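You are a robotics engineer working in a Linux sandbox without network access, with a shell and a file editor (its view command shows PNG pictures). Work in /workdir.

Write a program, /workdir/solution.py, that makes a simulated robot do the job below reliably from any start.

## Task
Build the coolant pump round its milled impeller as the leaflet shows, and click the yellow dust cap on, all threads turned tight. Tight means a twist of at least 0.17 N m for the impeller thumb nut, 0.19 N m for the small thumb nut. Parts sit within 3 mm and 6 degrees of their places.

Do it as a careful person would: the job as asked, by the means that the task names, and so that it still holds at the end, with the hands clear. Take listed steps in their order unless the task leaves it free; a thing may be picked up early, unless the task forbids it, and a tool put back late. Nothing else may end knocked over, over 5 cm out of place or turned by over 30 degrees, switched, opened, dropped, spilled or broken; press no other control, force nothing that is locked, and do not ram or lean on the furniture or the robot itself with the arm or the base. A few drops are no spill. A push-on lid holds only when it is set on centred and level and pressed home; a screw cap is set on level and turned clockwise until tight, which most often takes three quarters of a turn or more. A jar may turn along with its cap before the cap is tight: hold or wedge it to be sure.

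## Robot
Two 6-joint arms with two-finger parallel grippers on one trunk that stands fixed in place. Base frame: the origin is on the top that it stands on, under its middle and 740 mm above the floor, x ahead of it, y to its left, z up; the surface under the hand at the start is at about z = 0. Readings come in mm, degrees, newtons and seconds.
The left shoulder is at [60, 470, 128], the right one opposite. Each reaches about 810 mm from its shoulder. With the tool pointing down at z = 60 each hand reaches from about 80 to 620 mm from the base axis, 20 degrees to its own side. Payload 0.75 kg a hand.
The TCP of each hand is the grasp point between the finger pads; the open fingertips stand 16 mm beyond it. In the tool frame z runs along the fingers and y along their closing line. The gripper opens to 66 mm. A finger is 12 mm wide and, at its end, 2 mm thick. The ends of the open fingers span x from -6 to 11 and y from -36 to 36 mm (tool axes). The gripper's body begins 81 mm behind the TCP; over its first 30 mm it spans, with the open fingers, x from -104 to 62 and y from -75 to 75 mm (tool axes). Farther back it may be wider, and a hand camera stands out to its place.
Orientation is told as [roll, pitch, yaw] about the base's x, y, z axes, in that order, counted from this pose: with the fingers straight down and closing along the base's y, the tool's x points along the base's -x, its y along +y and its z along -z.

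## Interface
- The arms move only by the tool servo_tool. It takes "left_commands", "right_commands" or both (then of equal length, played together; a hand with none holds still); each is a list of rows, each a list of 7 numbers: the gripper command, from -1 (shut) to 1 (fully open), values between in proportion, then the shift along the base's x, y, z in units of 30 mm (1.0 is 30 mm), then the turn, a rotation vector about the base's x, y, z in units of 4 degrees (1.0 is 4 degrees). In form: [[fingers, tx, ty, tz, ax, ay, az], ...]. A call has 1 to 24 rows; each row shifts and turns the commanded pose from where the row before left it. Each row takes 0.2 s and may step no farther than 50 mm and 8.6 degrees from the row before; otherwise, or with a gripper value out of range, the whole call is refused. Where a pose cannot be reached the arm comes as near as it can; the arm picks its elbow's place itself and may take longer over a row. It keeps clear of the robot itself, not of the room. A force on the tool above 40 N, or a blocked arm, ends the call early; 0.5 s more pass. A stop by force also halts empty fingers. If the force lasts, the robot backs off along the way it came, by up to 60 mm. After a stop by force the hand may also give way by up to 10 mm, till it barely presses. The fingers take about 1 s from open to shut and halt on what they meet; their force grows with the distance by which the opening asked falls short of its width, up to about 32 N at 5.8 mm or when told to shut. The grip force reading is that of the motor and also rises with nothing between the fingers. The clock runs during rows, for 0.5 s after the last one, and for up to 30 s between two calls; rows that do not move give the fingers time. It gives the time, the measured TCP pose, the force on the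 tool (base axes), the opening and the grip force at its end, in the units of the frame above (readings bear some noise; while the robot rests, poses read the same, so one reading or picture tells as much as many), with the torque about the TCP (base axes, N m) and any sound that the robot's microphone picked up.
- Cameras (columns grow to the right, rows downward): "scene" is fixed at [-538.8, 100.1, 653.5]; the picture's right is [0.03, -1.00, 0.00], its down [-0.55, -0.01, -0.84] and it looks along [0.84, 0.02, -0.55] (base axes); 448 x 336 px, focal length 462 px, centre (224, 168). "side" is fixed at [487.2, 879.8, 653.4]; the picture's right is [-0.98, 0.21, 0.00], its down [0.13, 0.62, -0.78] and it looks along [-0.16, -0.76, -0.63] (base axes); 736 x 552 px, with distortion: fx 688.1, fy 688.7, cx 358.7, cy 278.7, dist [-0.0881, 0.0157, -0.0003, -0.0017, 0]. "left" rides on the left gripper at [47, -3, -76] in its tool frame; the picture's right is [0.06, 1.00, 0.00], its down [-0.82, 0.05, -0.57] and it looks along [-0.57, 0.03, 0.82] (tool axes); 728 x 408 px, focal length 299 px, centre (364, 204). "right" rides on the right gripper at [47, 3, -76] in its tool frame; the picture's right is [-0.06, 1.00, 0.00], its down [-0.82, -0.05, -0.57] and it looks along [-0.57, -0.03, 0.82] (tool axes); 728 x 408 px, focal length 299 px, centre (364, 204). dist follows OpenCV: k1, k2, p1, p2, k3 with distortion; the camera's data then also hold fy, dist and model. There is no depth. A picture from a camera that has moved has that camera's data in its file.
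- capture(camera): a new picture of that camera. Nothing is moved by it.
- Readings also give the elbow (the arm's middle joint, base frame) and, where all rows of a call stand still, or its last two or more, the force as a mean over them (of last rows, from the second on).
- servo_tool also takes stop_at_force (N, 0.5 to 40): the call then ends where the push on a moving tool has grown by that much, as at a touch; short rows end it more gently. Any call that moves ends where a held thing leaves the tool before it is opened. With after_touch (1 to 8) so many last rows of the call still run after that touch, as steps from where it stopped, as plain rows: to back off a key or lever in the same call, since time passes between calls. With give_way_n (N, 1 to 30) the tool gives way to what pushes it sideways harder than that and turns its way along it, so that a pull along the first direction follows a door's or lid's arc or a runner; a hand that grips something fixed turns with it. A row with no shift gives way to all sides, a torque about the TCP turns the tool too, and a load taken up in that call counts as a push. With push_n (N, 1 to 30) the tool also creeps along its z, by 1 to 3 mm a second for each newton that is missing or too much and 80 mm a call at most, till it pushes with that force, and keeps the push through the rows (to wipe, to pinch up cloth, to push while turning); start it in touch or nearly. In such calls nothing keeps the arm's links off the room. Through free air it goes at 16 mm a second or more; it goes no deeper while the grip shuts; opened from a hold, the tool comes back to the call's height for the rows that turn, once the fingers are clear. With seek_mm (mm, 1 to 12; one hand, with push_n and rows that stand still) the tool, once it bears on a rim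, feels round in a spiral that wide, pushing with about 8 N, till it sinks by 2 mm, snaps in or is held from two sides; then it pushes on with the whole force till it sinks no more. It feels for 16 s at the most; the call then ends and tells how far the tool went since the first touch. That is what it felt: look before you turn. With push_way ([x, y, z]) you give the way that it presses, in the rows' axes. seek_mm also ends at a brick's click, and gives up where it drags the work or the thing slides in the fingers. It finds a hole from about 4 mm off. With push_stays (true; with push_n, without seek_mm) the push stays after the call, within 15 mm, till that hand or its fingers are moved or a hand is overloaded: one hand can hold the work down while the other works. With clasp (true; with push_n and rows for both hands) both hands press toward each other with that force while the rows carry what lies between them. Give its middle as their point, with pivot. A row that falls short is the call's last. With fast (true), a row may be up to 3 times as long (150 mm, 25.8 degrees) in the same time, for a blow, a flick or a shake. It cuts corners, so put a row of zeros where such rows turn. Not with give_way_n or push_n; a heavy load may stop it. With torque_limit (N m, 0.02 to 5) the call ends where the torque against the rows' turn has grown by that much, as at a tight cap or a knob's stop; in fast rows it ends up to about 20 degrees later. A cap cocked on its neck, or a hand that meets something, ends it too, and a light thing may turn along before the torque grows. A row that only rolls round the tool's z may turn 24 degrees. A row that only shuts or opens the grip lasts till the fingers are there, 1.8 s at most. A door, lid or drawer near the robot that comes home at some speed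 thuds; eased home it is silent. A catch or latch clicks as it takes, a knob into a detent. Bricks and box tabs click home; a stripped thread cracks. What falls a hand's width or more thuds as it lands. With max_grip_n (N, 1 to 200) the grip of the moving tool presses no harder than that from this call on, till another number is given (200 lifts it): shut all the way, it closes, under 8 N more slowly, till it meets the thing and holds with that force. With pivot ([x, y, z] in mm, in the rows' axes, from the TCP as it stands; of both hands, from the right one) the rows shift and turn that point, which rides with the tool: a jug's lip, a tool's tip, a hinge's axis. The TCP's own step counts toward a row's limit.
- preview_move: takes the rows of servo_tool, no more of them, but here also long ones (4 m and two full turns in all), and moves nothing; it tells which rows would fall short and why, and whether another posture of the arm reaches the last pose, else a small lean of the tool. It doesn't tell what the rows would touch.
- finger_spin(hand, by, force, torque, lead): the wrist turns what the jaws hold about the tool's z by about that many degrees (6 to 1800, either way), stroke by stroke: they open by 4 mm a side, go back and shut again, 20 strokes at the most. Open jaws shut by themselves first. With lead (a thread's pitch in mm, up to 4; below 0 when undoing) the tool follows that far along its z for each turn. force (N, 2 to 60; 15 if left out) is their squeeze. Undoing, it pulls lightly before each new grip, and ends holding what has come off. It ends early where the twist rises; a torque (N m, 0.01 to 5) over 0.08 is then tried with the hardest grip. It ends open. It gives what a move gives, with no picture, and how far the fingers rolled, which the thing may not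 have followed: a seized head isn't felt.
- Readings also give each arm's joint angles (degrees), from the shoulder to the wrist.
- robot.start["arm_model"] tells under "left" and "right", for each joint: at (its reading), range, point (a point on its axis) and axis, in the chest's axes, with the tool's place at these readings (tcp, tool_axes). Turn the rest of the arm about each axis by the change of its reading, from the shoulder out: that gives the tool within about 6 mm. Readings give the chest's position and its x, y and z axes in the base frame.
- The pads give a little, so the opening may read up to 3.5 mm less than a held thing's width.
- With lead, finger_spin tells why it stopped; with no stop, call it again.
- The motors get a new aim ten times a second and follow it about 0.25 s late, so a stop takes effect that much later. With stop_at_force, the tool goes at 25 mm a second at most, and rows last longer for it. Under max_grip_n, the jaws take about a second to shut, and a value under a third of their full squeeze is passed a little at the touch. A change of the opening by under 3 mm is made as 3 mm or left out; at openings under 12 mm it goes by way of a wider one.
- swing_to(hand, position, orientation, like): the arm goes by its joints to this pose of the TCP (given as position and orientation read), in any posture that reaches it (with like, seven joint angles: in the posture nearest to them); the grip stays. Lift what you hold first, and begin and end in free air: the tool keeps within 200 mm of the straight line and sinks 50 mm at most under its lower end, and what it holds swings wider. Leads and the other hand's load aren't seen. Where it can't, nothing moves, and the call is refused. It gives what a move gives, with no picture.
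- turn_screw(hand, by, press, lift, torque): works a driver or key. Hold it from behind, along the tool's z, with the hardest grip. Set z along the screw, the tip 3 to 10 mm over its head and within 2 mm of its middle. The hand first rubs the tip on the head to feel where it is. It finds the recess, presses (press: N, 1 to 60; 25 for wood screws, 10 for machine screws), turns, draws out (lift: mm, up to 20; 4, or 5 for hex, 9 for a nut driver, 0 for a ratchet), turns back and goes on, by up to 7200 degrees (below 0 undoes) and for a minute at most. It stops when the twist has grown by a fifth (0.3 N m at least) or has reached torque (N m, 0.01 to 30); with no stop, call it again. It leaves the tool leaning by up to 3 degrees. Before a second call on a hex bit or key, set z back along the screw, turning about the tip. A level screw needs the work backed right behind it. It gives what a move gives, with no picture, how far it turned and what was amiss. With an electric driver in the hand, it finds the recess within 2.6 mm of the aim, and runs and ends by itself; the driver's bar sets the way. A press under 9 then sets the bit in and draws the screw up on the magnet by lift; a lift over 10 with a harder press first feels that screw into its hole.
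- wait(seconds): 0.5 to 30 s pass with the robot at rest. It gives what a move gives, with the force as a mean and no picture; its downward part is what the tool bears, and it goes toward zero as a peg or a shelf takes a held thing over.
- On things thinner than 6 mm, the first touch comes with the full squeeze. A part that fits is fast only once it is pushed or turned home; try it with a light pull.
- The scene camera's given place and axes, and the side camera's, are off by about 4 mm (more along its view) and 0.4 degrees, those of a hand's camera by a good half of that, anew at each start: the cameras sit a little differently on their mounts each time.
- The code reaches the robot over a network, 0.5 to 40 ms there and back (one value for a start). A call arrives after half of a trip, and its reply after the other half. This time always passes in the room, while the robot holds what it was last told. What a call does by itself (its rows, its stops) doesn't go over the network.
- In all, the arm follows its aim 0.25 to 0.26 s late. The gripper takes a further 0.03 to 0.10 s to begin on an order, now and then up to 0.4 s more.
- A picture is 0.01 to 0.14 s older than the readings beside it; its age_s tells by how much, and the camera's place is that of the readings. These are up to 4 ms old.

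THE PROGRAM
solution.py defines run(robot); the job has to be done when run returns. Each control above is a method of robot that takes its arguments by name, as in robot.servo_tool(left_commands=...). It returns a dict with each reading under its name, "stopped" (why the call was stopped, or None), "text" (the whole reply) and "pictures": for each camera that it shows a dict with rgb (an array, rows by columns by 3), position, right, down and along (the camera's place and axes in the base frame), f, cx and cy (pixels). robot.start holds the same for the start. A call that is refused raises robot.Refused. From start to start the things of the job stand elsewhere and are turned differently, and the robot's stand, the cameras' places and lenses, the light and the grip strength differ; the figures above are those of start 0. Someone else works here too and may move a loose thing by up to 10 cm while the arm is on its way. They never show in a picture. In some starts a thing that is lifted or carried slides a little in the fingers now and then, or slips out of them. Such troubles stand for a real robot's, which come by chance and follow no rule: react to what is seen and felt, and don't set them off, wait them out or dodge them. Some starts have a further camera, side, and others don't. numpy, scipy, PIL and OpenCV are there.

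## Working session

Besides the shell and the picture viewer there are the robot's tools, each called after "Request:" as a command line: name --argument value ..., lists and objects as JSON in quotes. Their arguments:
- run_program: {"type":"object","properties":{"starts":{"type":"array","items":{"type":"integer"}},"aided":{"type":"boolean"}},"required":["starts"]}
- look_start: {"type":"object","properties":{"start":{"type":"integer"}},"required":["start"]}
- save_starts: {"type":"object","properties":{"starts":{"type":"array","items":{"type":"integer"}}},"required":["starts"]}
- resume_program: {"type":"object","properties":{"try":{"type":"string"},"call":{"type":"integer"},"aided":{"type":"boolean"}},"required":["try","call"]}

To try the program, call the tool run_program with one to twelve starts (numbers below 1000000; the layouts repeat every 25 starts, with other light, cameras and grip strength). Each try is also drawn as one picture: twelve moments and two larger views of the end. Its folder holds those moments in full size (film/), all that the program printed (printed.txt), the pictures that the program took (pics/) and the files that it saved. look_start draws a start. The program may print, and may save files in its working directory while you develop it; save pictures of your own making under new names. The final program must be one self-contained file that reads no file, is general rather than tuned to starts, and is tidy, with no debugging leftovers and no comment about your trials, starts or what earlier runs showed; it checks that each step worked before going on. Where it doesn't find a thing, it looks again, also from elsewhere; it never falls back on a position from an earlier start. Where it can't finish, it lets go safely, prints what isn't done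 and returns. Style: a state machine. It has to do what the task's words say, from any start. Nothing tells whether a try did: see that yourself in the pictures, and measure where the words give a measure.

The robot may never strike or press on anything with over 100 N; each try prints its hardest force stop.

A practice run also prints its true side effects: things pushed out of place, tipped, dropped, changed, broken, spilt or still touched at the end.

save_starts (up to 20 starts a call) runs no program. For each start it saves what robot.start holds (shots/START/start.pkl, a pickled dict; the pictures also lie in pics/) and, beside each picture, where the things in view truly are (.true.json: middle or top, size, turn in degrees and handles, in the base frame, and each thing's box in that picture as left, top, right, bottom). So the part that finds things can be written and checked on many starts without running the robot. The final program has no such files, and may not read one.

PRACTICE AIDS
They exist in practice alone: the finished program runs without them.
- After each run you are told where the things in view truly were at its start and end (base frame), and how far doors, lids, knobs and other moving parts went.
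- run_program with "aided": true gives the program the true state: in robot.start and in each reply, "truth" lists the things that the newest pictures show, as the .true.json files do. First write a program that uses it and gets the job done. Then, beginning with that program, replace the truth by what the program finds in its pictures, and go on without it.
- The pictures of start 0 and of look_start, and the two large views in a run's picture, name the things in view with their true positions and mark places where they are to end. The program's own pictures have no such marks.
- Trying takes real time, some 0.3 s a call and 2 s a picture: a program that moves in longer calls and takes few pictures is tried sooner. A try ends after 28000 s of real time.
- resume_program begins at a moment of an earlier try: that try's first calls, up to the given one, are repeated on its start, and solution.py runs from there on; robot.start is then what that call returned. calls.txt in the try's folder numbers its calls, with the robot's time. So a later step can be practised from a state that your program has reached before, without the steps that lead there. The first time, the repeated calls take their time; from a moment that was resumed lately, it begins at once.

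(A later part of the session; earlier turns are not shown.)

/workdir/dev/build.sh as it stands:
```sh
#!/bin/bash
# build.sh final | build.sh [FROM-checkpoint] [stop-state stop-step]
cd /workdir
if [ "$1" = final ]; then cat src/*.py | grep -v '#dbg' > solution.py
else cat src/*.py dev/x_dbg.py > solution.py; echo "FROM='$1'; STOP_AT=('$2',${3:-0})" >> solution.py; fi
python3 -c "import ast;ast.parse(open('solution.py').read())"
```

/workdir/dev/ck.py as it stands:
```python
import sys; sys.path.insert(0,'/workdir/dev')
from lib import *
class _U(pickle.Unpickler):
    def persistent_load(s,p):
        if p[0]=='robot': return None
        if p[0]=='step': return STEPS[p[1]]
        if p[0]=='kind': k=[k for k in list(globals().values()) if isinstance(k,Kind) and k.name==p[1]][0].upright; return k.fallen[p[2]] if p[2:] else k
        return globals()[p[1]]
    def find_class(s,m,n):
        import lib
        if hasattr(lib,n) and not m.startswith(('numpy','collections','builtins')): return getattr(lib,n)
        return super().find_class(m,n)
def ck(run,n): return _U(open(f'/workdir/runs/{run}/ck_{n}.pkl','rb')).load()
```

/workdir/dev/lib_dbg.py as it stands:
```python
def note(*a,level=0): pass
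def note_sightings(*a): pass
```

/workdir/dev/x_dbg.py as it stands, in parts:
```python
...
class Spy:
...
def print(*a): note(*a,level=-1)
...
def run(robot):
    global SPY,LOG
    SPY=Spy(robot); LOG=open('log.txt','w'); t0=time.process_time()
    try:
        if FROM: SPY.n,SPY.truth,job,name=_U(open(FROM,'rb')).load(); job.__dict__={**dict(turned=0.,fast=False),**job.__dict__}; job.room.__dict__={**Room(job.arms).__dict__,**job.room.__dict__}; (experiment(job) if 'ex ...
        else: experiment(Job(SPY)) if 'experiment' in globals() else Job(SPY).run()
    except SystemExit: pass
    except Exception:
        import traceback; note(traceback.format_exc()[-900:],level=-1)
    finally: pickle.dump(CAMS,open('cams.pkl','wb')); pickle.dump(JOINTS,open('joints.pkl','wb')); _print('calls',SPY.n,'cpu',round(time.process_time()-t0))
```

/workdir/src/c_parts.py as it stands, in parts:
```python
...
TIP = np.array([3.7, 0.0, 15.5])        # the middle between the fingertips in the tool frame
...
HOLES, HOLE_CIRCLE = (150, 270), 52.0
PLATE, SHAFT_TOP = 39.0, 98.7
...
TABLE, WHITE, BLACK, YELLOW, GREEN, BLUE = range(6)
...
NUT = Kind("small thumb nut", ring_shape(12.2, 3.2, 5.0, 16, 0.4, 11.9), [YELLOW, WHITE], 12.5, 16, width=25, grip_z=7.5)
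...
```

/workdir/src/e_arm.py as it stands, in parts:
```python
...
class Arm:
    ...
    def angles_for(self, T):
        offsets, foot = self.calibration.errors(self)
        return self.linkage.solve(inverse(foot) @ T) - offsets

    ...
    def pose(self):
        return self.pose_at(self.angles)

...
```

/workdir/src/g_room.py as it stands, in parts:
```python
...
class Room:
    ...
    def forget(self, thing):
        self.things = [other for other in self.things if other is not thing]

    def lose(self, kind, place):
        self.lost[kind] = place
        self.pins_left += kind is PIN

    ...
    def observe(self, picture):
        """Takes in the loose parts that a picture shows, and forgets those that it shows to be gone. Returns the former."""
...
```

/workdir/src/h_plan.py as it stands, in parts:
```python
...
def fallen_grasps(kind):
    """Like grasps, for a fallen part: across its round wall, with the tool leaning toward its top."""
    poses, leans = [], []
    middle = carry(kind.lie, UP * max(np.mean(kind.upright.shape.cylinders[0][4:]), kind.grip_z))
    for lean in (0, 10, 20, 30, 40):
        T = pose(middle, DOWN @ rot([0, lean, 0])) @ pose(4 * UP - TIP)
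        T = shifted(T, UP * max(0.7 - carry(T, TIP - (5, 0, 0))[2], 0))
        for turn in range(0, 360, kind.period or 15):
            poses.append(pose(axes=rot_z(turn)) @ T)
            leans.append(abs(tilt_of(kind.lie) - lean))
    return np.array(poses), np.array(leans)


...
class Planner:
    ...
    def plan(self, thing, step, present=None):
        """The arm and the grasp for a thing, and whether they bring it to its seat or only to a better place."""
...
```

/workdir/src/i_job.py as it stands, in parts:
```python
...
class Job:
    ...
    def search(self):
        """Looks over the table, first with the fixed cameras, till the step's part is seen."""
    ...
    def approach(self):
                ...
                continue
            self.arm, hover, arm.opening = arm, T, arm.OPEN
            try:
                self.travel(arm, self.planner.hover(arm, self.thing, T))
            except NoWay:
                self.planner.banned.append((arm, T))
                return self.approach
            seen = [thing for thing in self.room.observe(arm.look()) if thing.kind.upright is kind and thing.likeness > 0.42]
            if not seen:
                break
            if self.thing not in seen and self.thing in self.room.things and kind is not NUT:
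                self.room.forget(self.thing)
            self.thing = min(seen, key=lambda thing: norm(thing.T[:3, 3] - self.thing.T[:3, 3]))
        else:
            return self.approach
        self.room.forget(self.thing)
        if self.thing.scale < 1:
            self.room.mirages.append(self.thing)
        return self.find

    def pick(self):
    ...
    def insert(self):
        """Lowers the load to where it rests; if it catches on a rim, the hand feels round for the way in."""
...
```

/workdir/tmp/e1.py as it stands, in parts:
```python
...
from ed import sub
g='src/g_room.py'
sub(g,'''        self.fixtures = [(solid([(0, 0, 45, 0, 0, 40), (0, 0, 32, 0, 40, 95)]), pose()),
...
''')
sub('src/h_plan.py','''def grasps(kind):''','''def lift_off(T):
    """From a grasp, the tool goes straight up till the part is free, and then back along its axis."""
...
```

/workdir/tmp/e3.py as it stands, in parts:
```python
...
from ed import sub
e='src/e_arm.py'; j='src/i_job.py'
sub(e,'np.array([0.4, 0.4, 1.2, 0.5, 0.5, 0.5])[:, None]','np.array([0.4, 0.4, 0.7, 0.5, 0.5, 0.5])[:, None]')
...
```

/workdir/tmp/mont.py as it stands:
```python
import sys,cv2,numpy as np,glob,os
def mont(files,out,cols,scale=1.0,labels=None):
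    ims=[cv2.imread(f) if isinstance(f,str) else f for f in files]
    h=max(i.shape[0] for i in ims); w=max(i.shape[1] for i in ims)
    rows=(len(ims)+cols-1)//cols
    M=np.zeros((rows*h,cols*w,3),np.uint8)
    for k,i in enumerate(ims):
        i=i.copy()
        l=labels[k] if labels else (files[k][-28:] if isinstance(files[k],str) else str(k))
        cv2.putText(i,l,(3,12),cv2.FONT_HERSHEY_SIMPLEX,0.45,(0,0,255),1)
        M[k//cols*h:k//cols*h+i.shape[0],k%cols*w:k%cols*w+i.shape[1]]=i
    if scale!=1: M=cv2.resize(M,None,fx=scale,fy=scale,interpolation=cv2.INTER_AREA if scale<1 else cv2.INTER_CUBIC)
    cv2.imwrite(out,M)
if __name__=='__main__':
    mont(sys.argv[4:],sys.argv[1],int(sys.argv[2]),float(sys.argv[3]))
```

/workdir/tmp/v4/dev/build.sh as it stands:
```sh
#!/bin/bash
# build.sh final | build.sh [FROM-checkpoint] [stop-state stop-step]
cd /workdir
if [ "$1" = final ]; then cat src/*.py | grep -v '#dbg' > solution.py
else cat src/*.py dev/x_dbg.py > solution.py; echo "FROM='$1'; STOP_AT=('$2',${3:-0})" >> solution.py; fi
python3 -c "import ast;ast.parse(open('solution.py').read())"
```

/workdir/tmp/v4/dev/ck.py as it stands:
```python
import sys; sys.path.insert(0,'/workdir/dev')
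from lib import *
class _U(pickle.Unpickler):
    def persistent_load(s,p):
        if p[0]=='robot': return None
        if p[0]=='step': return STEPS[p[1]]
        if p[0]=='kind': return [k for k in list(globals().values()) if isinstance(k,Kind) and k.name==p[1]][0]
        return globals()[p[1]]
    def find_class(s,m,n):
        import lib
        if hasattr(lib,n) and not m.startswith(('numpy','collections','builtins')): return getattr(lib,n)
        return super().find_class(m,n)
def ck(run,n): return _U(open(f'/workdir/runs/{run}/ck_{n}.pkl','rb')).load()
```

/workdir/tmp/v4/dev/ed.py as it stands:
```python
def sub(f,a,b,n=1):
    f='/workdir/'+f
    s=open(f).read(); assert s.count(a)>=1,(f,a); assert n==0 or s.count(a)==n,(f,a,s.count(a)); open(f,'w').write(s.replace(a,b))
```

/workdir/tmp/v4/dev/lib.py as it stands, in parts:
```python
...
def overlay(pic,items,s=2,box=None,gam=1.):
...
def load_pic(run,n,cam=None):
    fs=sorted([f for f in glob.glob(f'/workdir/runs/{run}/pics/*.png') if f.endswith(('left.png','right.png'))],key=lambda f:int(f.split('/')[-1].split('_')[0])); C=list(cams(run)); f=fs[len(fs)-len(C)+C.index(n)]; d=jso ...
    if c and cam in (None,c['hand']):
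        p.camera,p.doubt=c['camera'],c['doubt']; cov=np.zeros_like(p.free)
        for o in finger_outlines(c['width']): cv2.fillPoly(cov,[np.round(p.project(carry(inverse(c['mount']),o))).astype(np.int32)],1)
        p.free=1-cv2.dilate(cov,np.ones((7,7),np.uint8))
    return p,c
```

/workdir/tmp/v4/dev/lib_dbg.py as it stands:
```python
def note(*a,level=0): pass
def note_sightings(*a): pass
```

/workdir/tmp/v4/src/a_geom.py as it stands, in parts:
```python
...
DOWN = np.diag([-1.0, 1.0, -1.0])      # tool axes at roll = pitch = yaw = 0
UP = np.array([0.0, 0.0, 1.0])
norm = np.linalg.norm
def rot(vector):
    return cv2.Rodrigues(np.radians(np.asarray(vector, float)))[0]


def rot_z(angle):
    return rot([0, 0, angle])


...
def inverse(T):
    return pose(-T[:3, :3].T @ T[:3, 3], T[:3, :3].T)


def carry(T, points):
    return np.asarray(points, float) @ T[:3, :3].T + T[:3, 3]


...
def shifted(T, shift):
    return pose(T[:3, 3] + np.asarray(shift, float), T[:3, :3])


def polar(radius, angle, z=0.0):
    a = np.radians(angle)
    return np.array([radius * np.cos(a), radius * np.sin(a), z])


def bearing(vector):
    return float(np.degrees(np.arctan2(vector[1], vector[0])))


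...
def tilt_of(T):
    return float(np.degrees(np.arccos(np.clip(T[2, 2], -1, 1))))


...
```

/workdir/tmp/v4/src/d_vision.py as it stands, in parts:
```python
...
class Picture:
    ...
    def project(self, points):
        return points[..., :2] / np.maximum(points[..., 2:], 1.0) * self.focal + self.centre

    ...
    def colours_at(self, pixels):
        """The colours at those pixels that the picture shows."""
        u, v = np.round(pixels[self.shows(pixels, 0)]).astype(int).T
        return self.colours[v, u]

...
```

View /workdir/tmp/o.png

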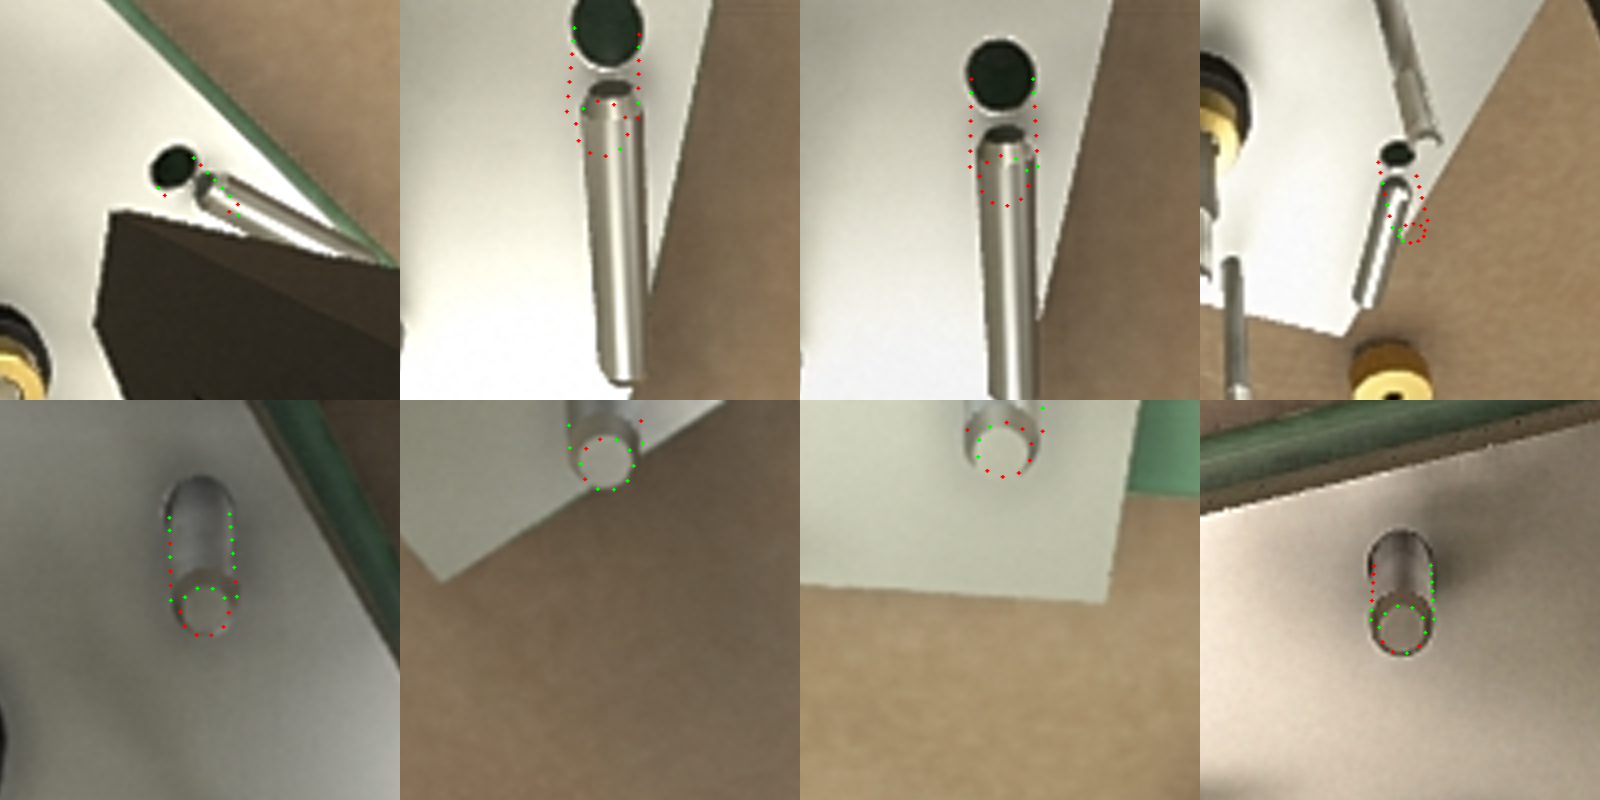

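```bash
cd /workdir; cat > tmp/s2.py <<'E'
import sys,re,os; sys.path.insert(0,'/workdir/dev')
from lib import *
for d in sorted(glob.glob('runs/02[4-8]_*')):
    run=os.path.basename(d)
    if not os.path.exists(d+'/log.txt'): continue
    out=[]
    for l in open(d+'/log.txt'):
        m=re.search(r'\[(\d+)\]  CHECK dowel pin share (\S+) n (\d+)',l)
        if not m: continue
        try: p,c=load_pic(run,int(m[1]))
        except Exception as e: continue
        back=inverse(p.camera); r=[]
        for a in HOLES:
            pts=np.array([polar(HOLE_CIRCLE,a,PLATE)+polar(2,b) for b in range(0,360,45)])
            col=p.colours_at(p.project(carry(back@c['ped'],pts)))
            r.append(f'{(col==BLACK).mean():.1f}' if len(col) else '-')
        out.append(f'{m[2]}:'+'/'.join(r))
    print(run,' '.join(out))
E
python3 tmp/s2.py
```

```text
024_start205 
025_start217 
026_start300 0.70:0.0/- 0.72:0.0/-
026_start303 0.66:0.0/- 0.66:0.4/0.2
026_start305 0.76:0.0/- 0.65:-/0.0
026_start308 0.69:-/- 0.65:0.0/-
026_start314 0.90:0.0/0.0 0.84:0.2/0.0
026_start315 0.83:0.2/0.0 0.67:0.0/0.0
026_start318 0.69:0.0/- 0.74:0.0/0.0
026_start319 0.80:0.0/- 0.63:0.2/0.2 0.42:0.1/0.0 0.33:0.0/0.9 0.17:-/0.5 0.75:0.0/0.1 0.43:0.0/0.0 0.32:0.0/1.0 0.21:-/0.1 0.80:0.0/0.1 0.46:0.1/0.1 0.43:0.2/0.0 0.38:0.0/1.0 0.20:-/0.4 0.76:0.0/0.0
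026_start320 0.84:0.0/- 0.80:0.0/0.0
026_start321 0.84:0.2/0.0 0.78:-/0.0
026_start322 0.67:0.0/- 0.78:0.0/0.0
026_start324 0.81:-/- 0.54:0.0/0.0
027_start319 0.83:0.4/0.0
028_start300 
```

```bash
cd /workdir; ls runs/031_start14/ck_* | tr '\n' ' '; tail -30 runs/031_start14/log.txt | cut -c1-220; cat dev/ed.py; cat tmp/x_lost.py
```

```text
runs/031_start14/ck_1018.pkl runs/031_start14/ck_1019.pkl runs/031_start14/ck_405.pkl runs/031_start14/ck_434.pkl runs/031_start14/ck_447.pkl runs/031_start14/ck_459.pkl runs/031_start14/ck_477.pkl runs/031_start14/ck_478.pkl runs/031_start14/ck_485.pkl runs/031_start14/ck_498.pkl runs/031_start14/ck_510.pkl runs/031_start14/ck_526.pkl runs/031_start14/ck_527.pkl runs/031_start14/ck_542.pkl runs/031_start14/ck_555.pkl runs/031_start14/ck_567.pkl runs/031_start14/ck_575.pkl runs/031_start14/ck_576.pkl runs/031_start14/ck_580.pkl runs/031_start14/ck_593.pkl runs/031_start14/ck_613.pkl runs/031_start14/ck_626.pkl runs/031_start14/ck_638.pkl runs/031_start14/ck_647.pkl runs/031_start14/ck_648.pkl runs/031_start14/ck_655.pkl runs/031_start14/ck_668.pkl runs/031_start14/ck_680.pkl runs/031_start14/ck_697.pkl runs/031_start14/ck_698.pkl runs/031_start14/ck_705.pkl runs/031_start14/ck_718.pkl runs/031_start14/ck_730.pkl runs/031_start14/ck_732.pkl runs/031_start14/ck_788.pkl runs/031_start14/ck_789.pkl runs/031_start14/ck_796.pkl runs/031_start14/ck_809.pkl runs/031_start14/ck_822.pkl runs/031_start14/ck_844.pkl runs/031_start14/ck_845.pkl runs/031_start14/ck_852.pkl runs/031_start14/ck_865.pkl runs/031_start14/ck_879.pkl runs/031_start14/ck_890.pkl runs/031_start14/ck_891.pkl runs/031_start14/ck_898.pkl runs/031_start14/ck_911.pkl runs/031_start14/ck_932.pkl runs/031_start14/ck_945.pkl runs/031_start14/ck_957.pkl runs/031_start14/ck_960.pkl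 0 [1060] == find small thumb nut t=0
0 [1060] == approach small thumb nut t=0
0 [1060]  plan right lean 40 direct False cost 351 [160.6  14.7 126.6   5.5  77.5   4.6] [-122.1 -428.6   -0.6]
3 [1060]   route gap 18 ends [17.1 18. ]
1 [1063]   sees small-nut90 -104,-401 0.45/1.8
0 [1063] == find small thumb nut t=0
0 [1063] == approach small thumb nut t=0
0 [1063]  plan right lean 40 direct False cost 351 [160.6  14.7 126.6   5.5  77.5   4.6] [-122.1 -428.6   -0.6]
3 [1063]   route gap 18 ends [17.6 18. ]
1 [1066]   sees small-nut90 -104,-402 0.45/1.8
0 [1066] == find small thumb nut t=0
0 [1066] == approach small thumb nut t=0
0 [1066]  plan right lean 40 direct False cost 351 [160.6  14.7 126.6   5.5  77.5   4.6] [-122.1 -428.6   -0.6]
3 [1066]   route gap 18 ends [17.6 18. ]
1 [1069]   sees small-nut90 -104,-401 0.47/1.8
0 [1069] == find small thumb nut t=0
0 [1069] == approach small thumb nut t=0
0 [1069]  plan right lean 40 direct False cost 351 [160.6  14.7 126.6   5.5  77.5   4.6] [-122.1 -428.6   -0.6]
3 [1069]   route gap 18 ends [18.3 18. ]
1 [1072]   sees small-nut90 -104,-401 0.48/1.8
0 [1072] == find small thumb nut t=0
0 [1072] == approach small thumb nut t=0
0 [1072]  plan right lean 40 direct False cost 351 [160.6  14.7 126.6   5.5  77.5   4.6] [-122.1 -428.6   -0.6]
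3 [1072]   route gap 18 ends [18.6 18. ]
1 [1075]   sees small-nut90 -104,-401 0.46/1.8
0 [1075] == find small thumb nut t=0
0 [1075] == approach small thumb nut t=0
-1 [1075] Giving up: getting to the small thumb nut has failed 16 times
3 [1077]   route gap 57 ends [ 48.8 100. ]
-1 [1079] Not done: small thumb nut, small thumb nut, dust cap
def sub(f,a,b,n=1):
    f='/workdir/'+f
    s=open(f).read(); assert s.count(a)>=1,(f,a); assert n==0 or s.count(a)==n,(f,a,s.count(a)); open(f,'w').write(s.replace(a,b))

def experiment(job):
    for k in (SEAL,SPACER,PIN,IMPELLER_NUT,NUT,CAP): job.room.lose(k,None)
    job.room.things=[t for t in job.room.things if not t.kind.fallen]
    job.run(job.next_step)
```

```bash
cd /workdir; cat > tmp/e.py <<'E'
import sys; sys.path.insert(0,'/workdir/dev')
from ed import sub
sub('src/h_plan.py','''    """Like grasps, for a fallen part: across its round wall, with the tool leaning toward its top."""
    poses, leans = [], []
    middle = carry(kind.lie, UP * max(np.mean(kind.upright.shape.cylinders[0][4:]), kind.grip_z))
    for lean in (0, 10, 20, 30, 40):
        T = pose(middle, DOWN @ rot([0, lean, 0])) @ pose(4 * UP - TIP)
        T = shifted(T, UP * max(0.7 - carry(T, TIP - (5, 0, 0))[2], 0))
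        for turn in range(0, 360, kind.period or 15):
            poses.append(pose(axes=rot_z(turn)) @ T)
            leans.append(abs(tilt_of(kind.lie) - lean))
''','''    """Like grasps, for a fallen part: across its round wall, at best with the tool leaning toward its top, camera up."""
    poses, leans = [], []
    middle = carry(kind.lie, UP * max(np.mean(kind.upright.shape.cylinders[0][4:]), kind.grip_z))
    for lean, flip in itertools.product((-20, 0, 10, 20, 30, 40), (0, 180)):
        T = pose(middle, DOWN @ rot([0, lean, 0]) @ rot_z(flip)) @ pose(4 * UP - TIP)
        T = shifted(T, UP * max(0.7 - carry(T, TIP + [(-5, 0, 0), (5, 0, 0)])[:, 2].min(), 0))
        for turn in range(0, 360, kind.period or 15):
            poses.append(pose(axes=rot_z(turn)) @ T)
            leans.append(abs(tilt_of(kind.lie) - lean) + flip / 6)
''')
sub('src/g_room.py','''    def lose(self, kind, place):''','''    def dismiss(self, thing):
        """Forgets a thing that a close look has not borne out, and keeps it from being seen from afar again."""
        self.forget(thing)
        self.mirages += [thing] * int(thing.scale < 1)

    def lose(self, kind, place):''')
sub('src/i_job.py','''            if not seen:
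                break
            if self.thing not in seen and self.thing in self.room.things and kind is not NUT:
                self.room.forget(self.thing)
            self.thing = min(seen, key=lambda thing: norm(thing.T[:3, 3] - self.thing.T[:3, 3]))
        else:
            return self.approach
        self.room.forget(self.thing)
        if self.thing.scale < 1:
            self.room.mirages.append(self.thing)
        return self.find
''','''            if not seen:
                break
            if self.thing not in seen and self.thing in self.room.things:
                self.room.dismiss(self.thing)
            self.thing = min(seen, key=lambda thing: norm(thing.T[:3, 3] - self.thing.T[:3, 3]))
        else:
            return self.approach
        self.room.dismiss(self.thing)
        return self.find
''')
E
python3 tmp/e.py; cat > tmp/s3.py <<'E'
import sys; sys.path.insert(0,'/workdir/dev')
from ck import *
n,tr,job,name=ck('031_start14',1019)
print([(t.kind.name,round(tilt_of(t.kind.lie)),t.T[:3,3].round(),round(bearing(t.T[:3,0]))) for t in job.room.things])
p,c=load_pic('031_start14',1075)
job.room.observe(p)
print([(t.kind.name,round(tilt_of(t.kind.lie)),t.T[:3,3].round(),round(bearing(t.T[:3,0]))) for t in job.room.things])
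for t in job.room.things:
    if t.kind.upright is NUT:
        t0=time.time(); cost,plan=job.planner.plan(t,job.step); print(cost,time.time()-t0)
        if plan: 
            arm,g,d=plan; print(arm.hand,arm.angles_for(t.T@g),g)
cv2.imwrite('tmp/o.png',overlay(p,[(t.kind.shape,inverse(p.camera)@t.T) for t in job.room.things],s=2))
E
python3 tmp/s3.py
```

```text
[('dowel pin', 90, array([-184.,  348.,   -0.]), 44), ('dowel pin', 90, array([-243.,  289.,    0.]), 44), ('small thumb nut', 46, array([-115., -417.,   -1.]), 114), ('impeller', 0, array([-336., -178.,    0.]), 54), ('dust cap', 0, array([  79., -337.,   -0.]), 0), ('dowel holder', 0, array([   5., -223.,   -0.]), 80)]
[('dowel pin', 90, array([-184.,  348.,   -0.]), 44), ('dowel pin', 90, array([-243.,  289.,    0.]), 44), ('impeller', 0, array([-336., -178.,    0.]), 54), ('dust cap', 0, array([  79., -337.,   -0.]), 0), ('dowel holder', 0, array([   5., -223.,   -0.]), 80), ('small thumb nut', 90, array([-104., -401.,   -0.]), -71)]
246.13099919995983 0.915795087814331
right [ 145.3    -7.09  144.12   12.52   59.38 -154.66] [[-0.94  0.    0.34  2.04]
 [ 0.    1.    0.    0.  ]
 [-0.34  0.   -0.94 24.2 ]
 [ 0.    0.    0.    1.  ]]
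```

View /workdir/tmp/o.png

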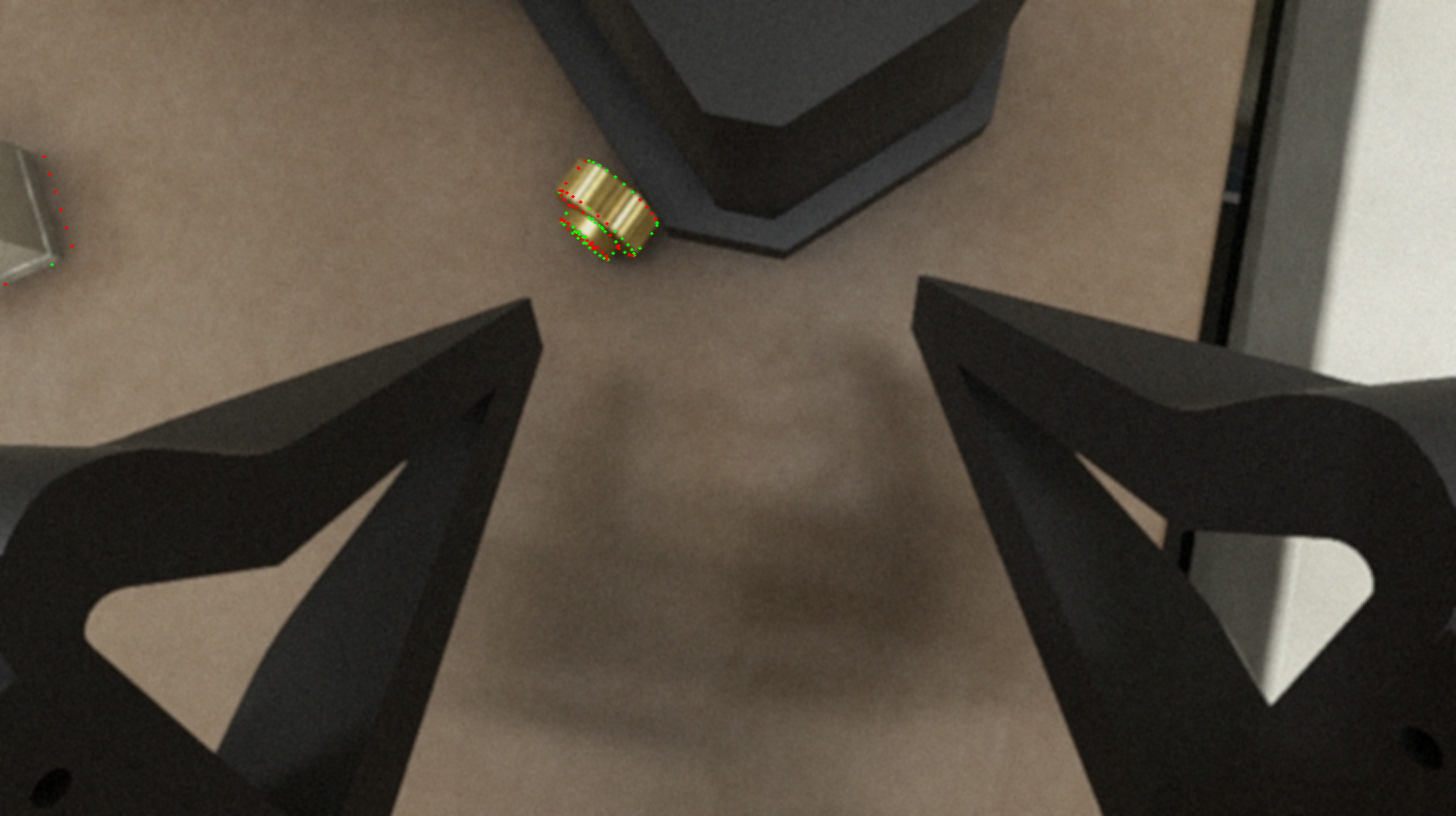

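Request:
save_starts --starts '[1001,5037,77777,123456,250003,400019,512345,650012,777701,888888,999999,31415,27182,161803]'

```text
shots/1001: start.pkl, pics/000_scene.true.json, pics/000_right.true.json, pics/000_left.true.json, pics/000_side.true.json
shots/5037: start.pkl, pics/000_scene.true.json, pics/000_right.true.json, pics/000_left.true.json, pics/000_side.true.json
shots/77777: start.pkl, pics/000_scene.true.json, pics/000_right.true.json, pics/000_left.true.json, pics/000_side.true.json
shots/123456: start.pkl, pics/000_scene.true.json, pics/000_right.true.json, pics/000_left.true.json, pics/000_side.true.json
shots/250003: start.pkl, pics/000_scene.true.json, pics/000_right.true.json, pics/000_left.true.json, pics/000_side.true.json
shots/400019: start.pkl, pics/000_scene.true.json, pics/000_right.true.json, pics/000_left.true.json, pics/000_side.true.json
shots/512345: start.pkl, pics/000_scene.true.json, pics/000_right.true.json, pics/000_left.true.json, pics/000_side.true.json
shots/650012: start.pkl, pics/000_scene.true.json, pics/000_right.true.json, pics/000_left.true.json, pics/000_side.true.json
shots/777701: start.pkl, pics/000_scene.true.json, pics/000_right.true.json, pics/000_left.true.json, pics/000_side.true.json
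shots/888888: start.pkl, pics/000_scene.true.json, pics/000_right.true.json, pics/000_left.true.json, pics/000_side.true.json
shots/999999: start.pkl, pics/000_scene.true.json, pics/000_right.true.json, pics/000_left.true.json, pics/000_side.true.json
shots/31415: start.pkl, pics/000_scene.true.json, pics/000_right.true.json, pics/000_left.true.json, pics/000_side.true.json
shots/27182: start.pkl, pics/000_scene.true.json, pics/000_right.true.json, pics/000_left.true.json, pics/000_side.true.json
shots/161803: start.pkl, pics/000_scene.true.json, pics/000_right.true.json, pics/000_left.true.json, pics/000_side.true.json
```

```bash
cd /workdir; for d in shots/*; do echo -n "$(basename $d):$(ls $d/pics 2>/dev/null | grep -c 'side.png') "; done
```

```text
0:1 1:1 10:1 1001:1 11:1 12:1 123456:1 13:1 14:1 15:1 16:1 161803:1 17:1 18:1 19:1 2:1 20:1 21:1 22:1 23:1 24:1 250003:1 27182:1 3:1 31415:1 4:1 400019:1 5:1 5037:1 512345:1 6:1 650012:1 7:1 777701:1 77777:1 8:1 888888:1 9:1 999999:1 
```

```bash
cd /workdir; python3 - <<'E'
import sys; sys.path.insert(0,'/workdir/dev')
from ed import sub
sub('dev/x_dbg.py',"SPY=Spy(robot); LOG=open('log.txt','w'); t0=time.process_time()","SPY=Spy(robot); LOG=open('log.txt','w'); t0=time.process_time()\n    if globals().get('NOSIDE'): SPY.start=dict(robot.start,pictures={k:v for k,v in robot.start['pictures'].items() if k!='side'})")
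E
dev/build.sh; echo "NOSIDE=True" >> solution.py; tail -3 solution.py; tar czf bak/v6.tgz src dev
```

```text
    finally: pickle.dump(CAMS,open('cams.pkl','wb')); pickle.dump(JOINTS,open('joints.pkl','wb')); _print('calls',SPY.n,'cpu',round(time.process_time()-t0))
FROM=''; STOP_AT=('',0)
NOSIDE=True
```

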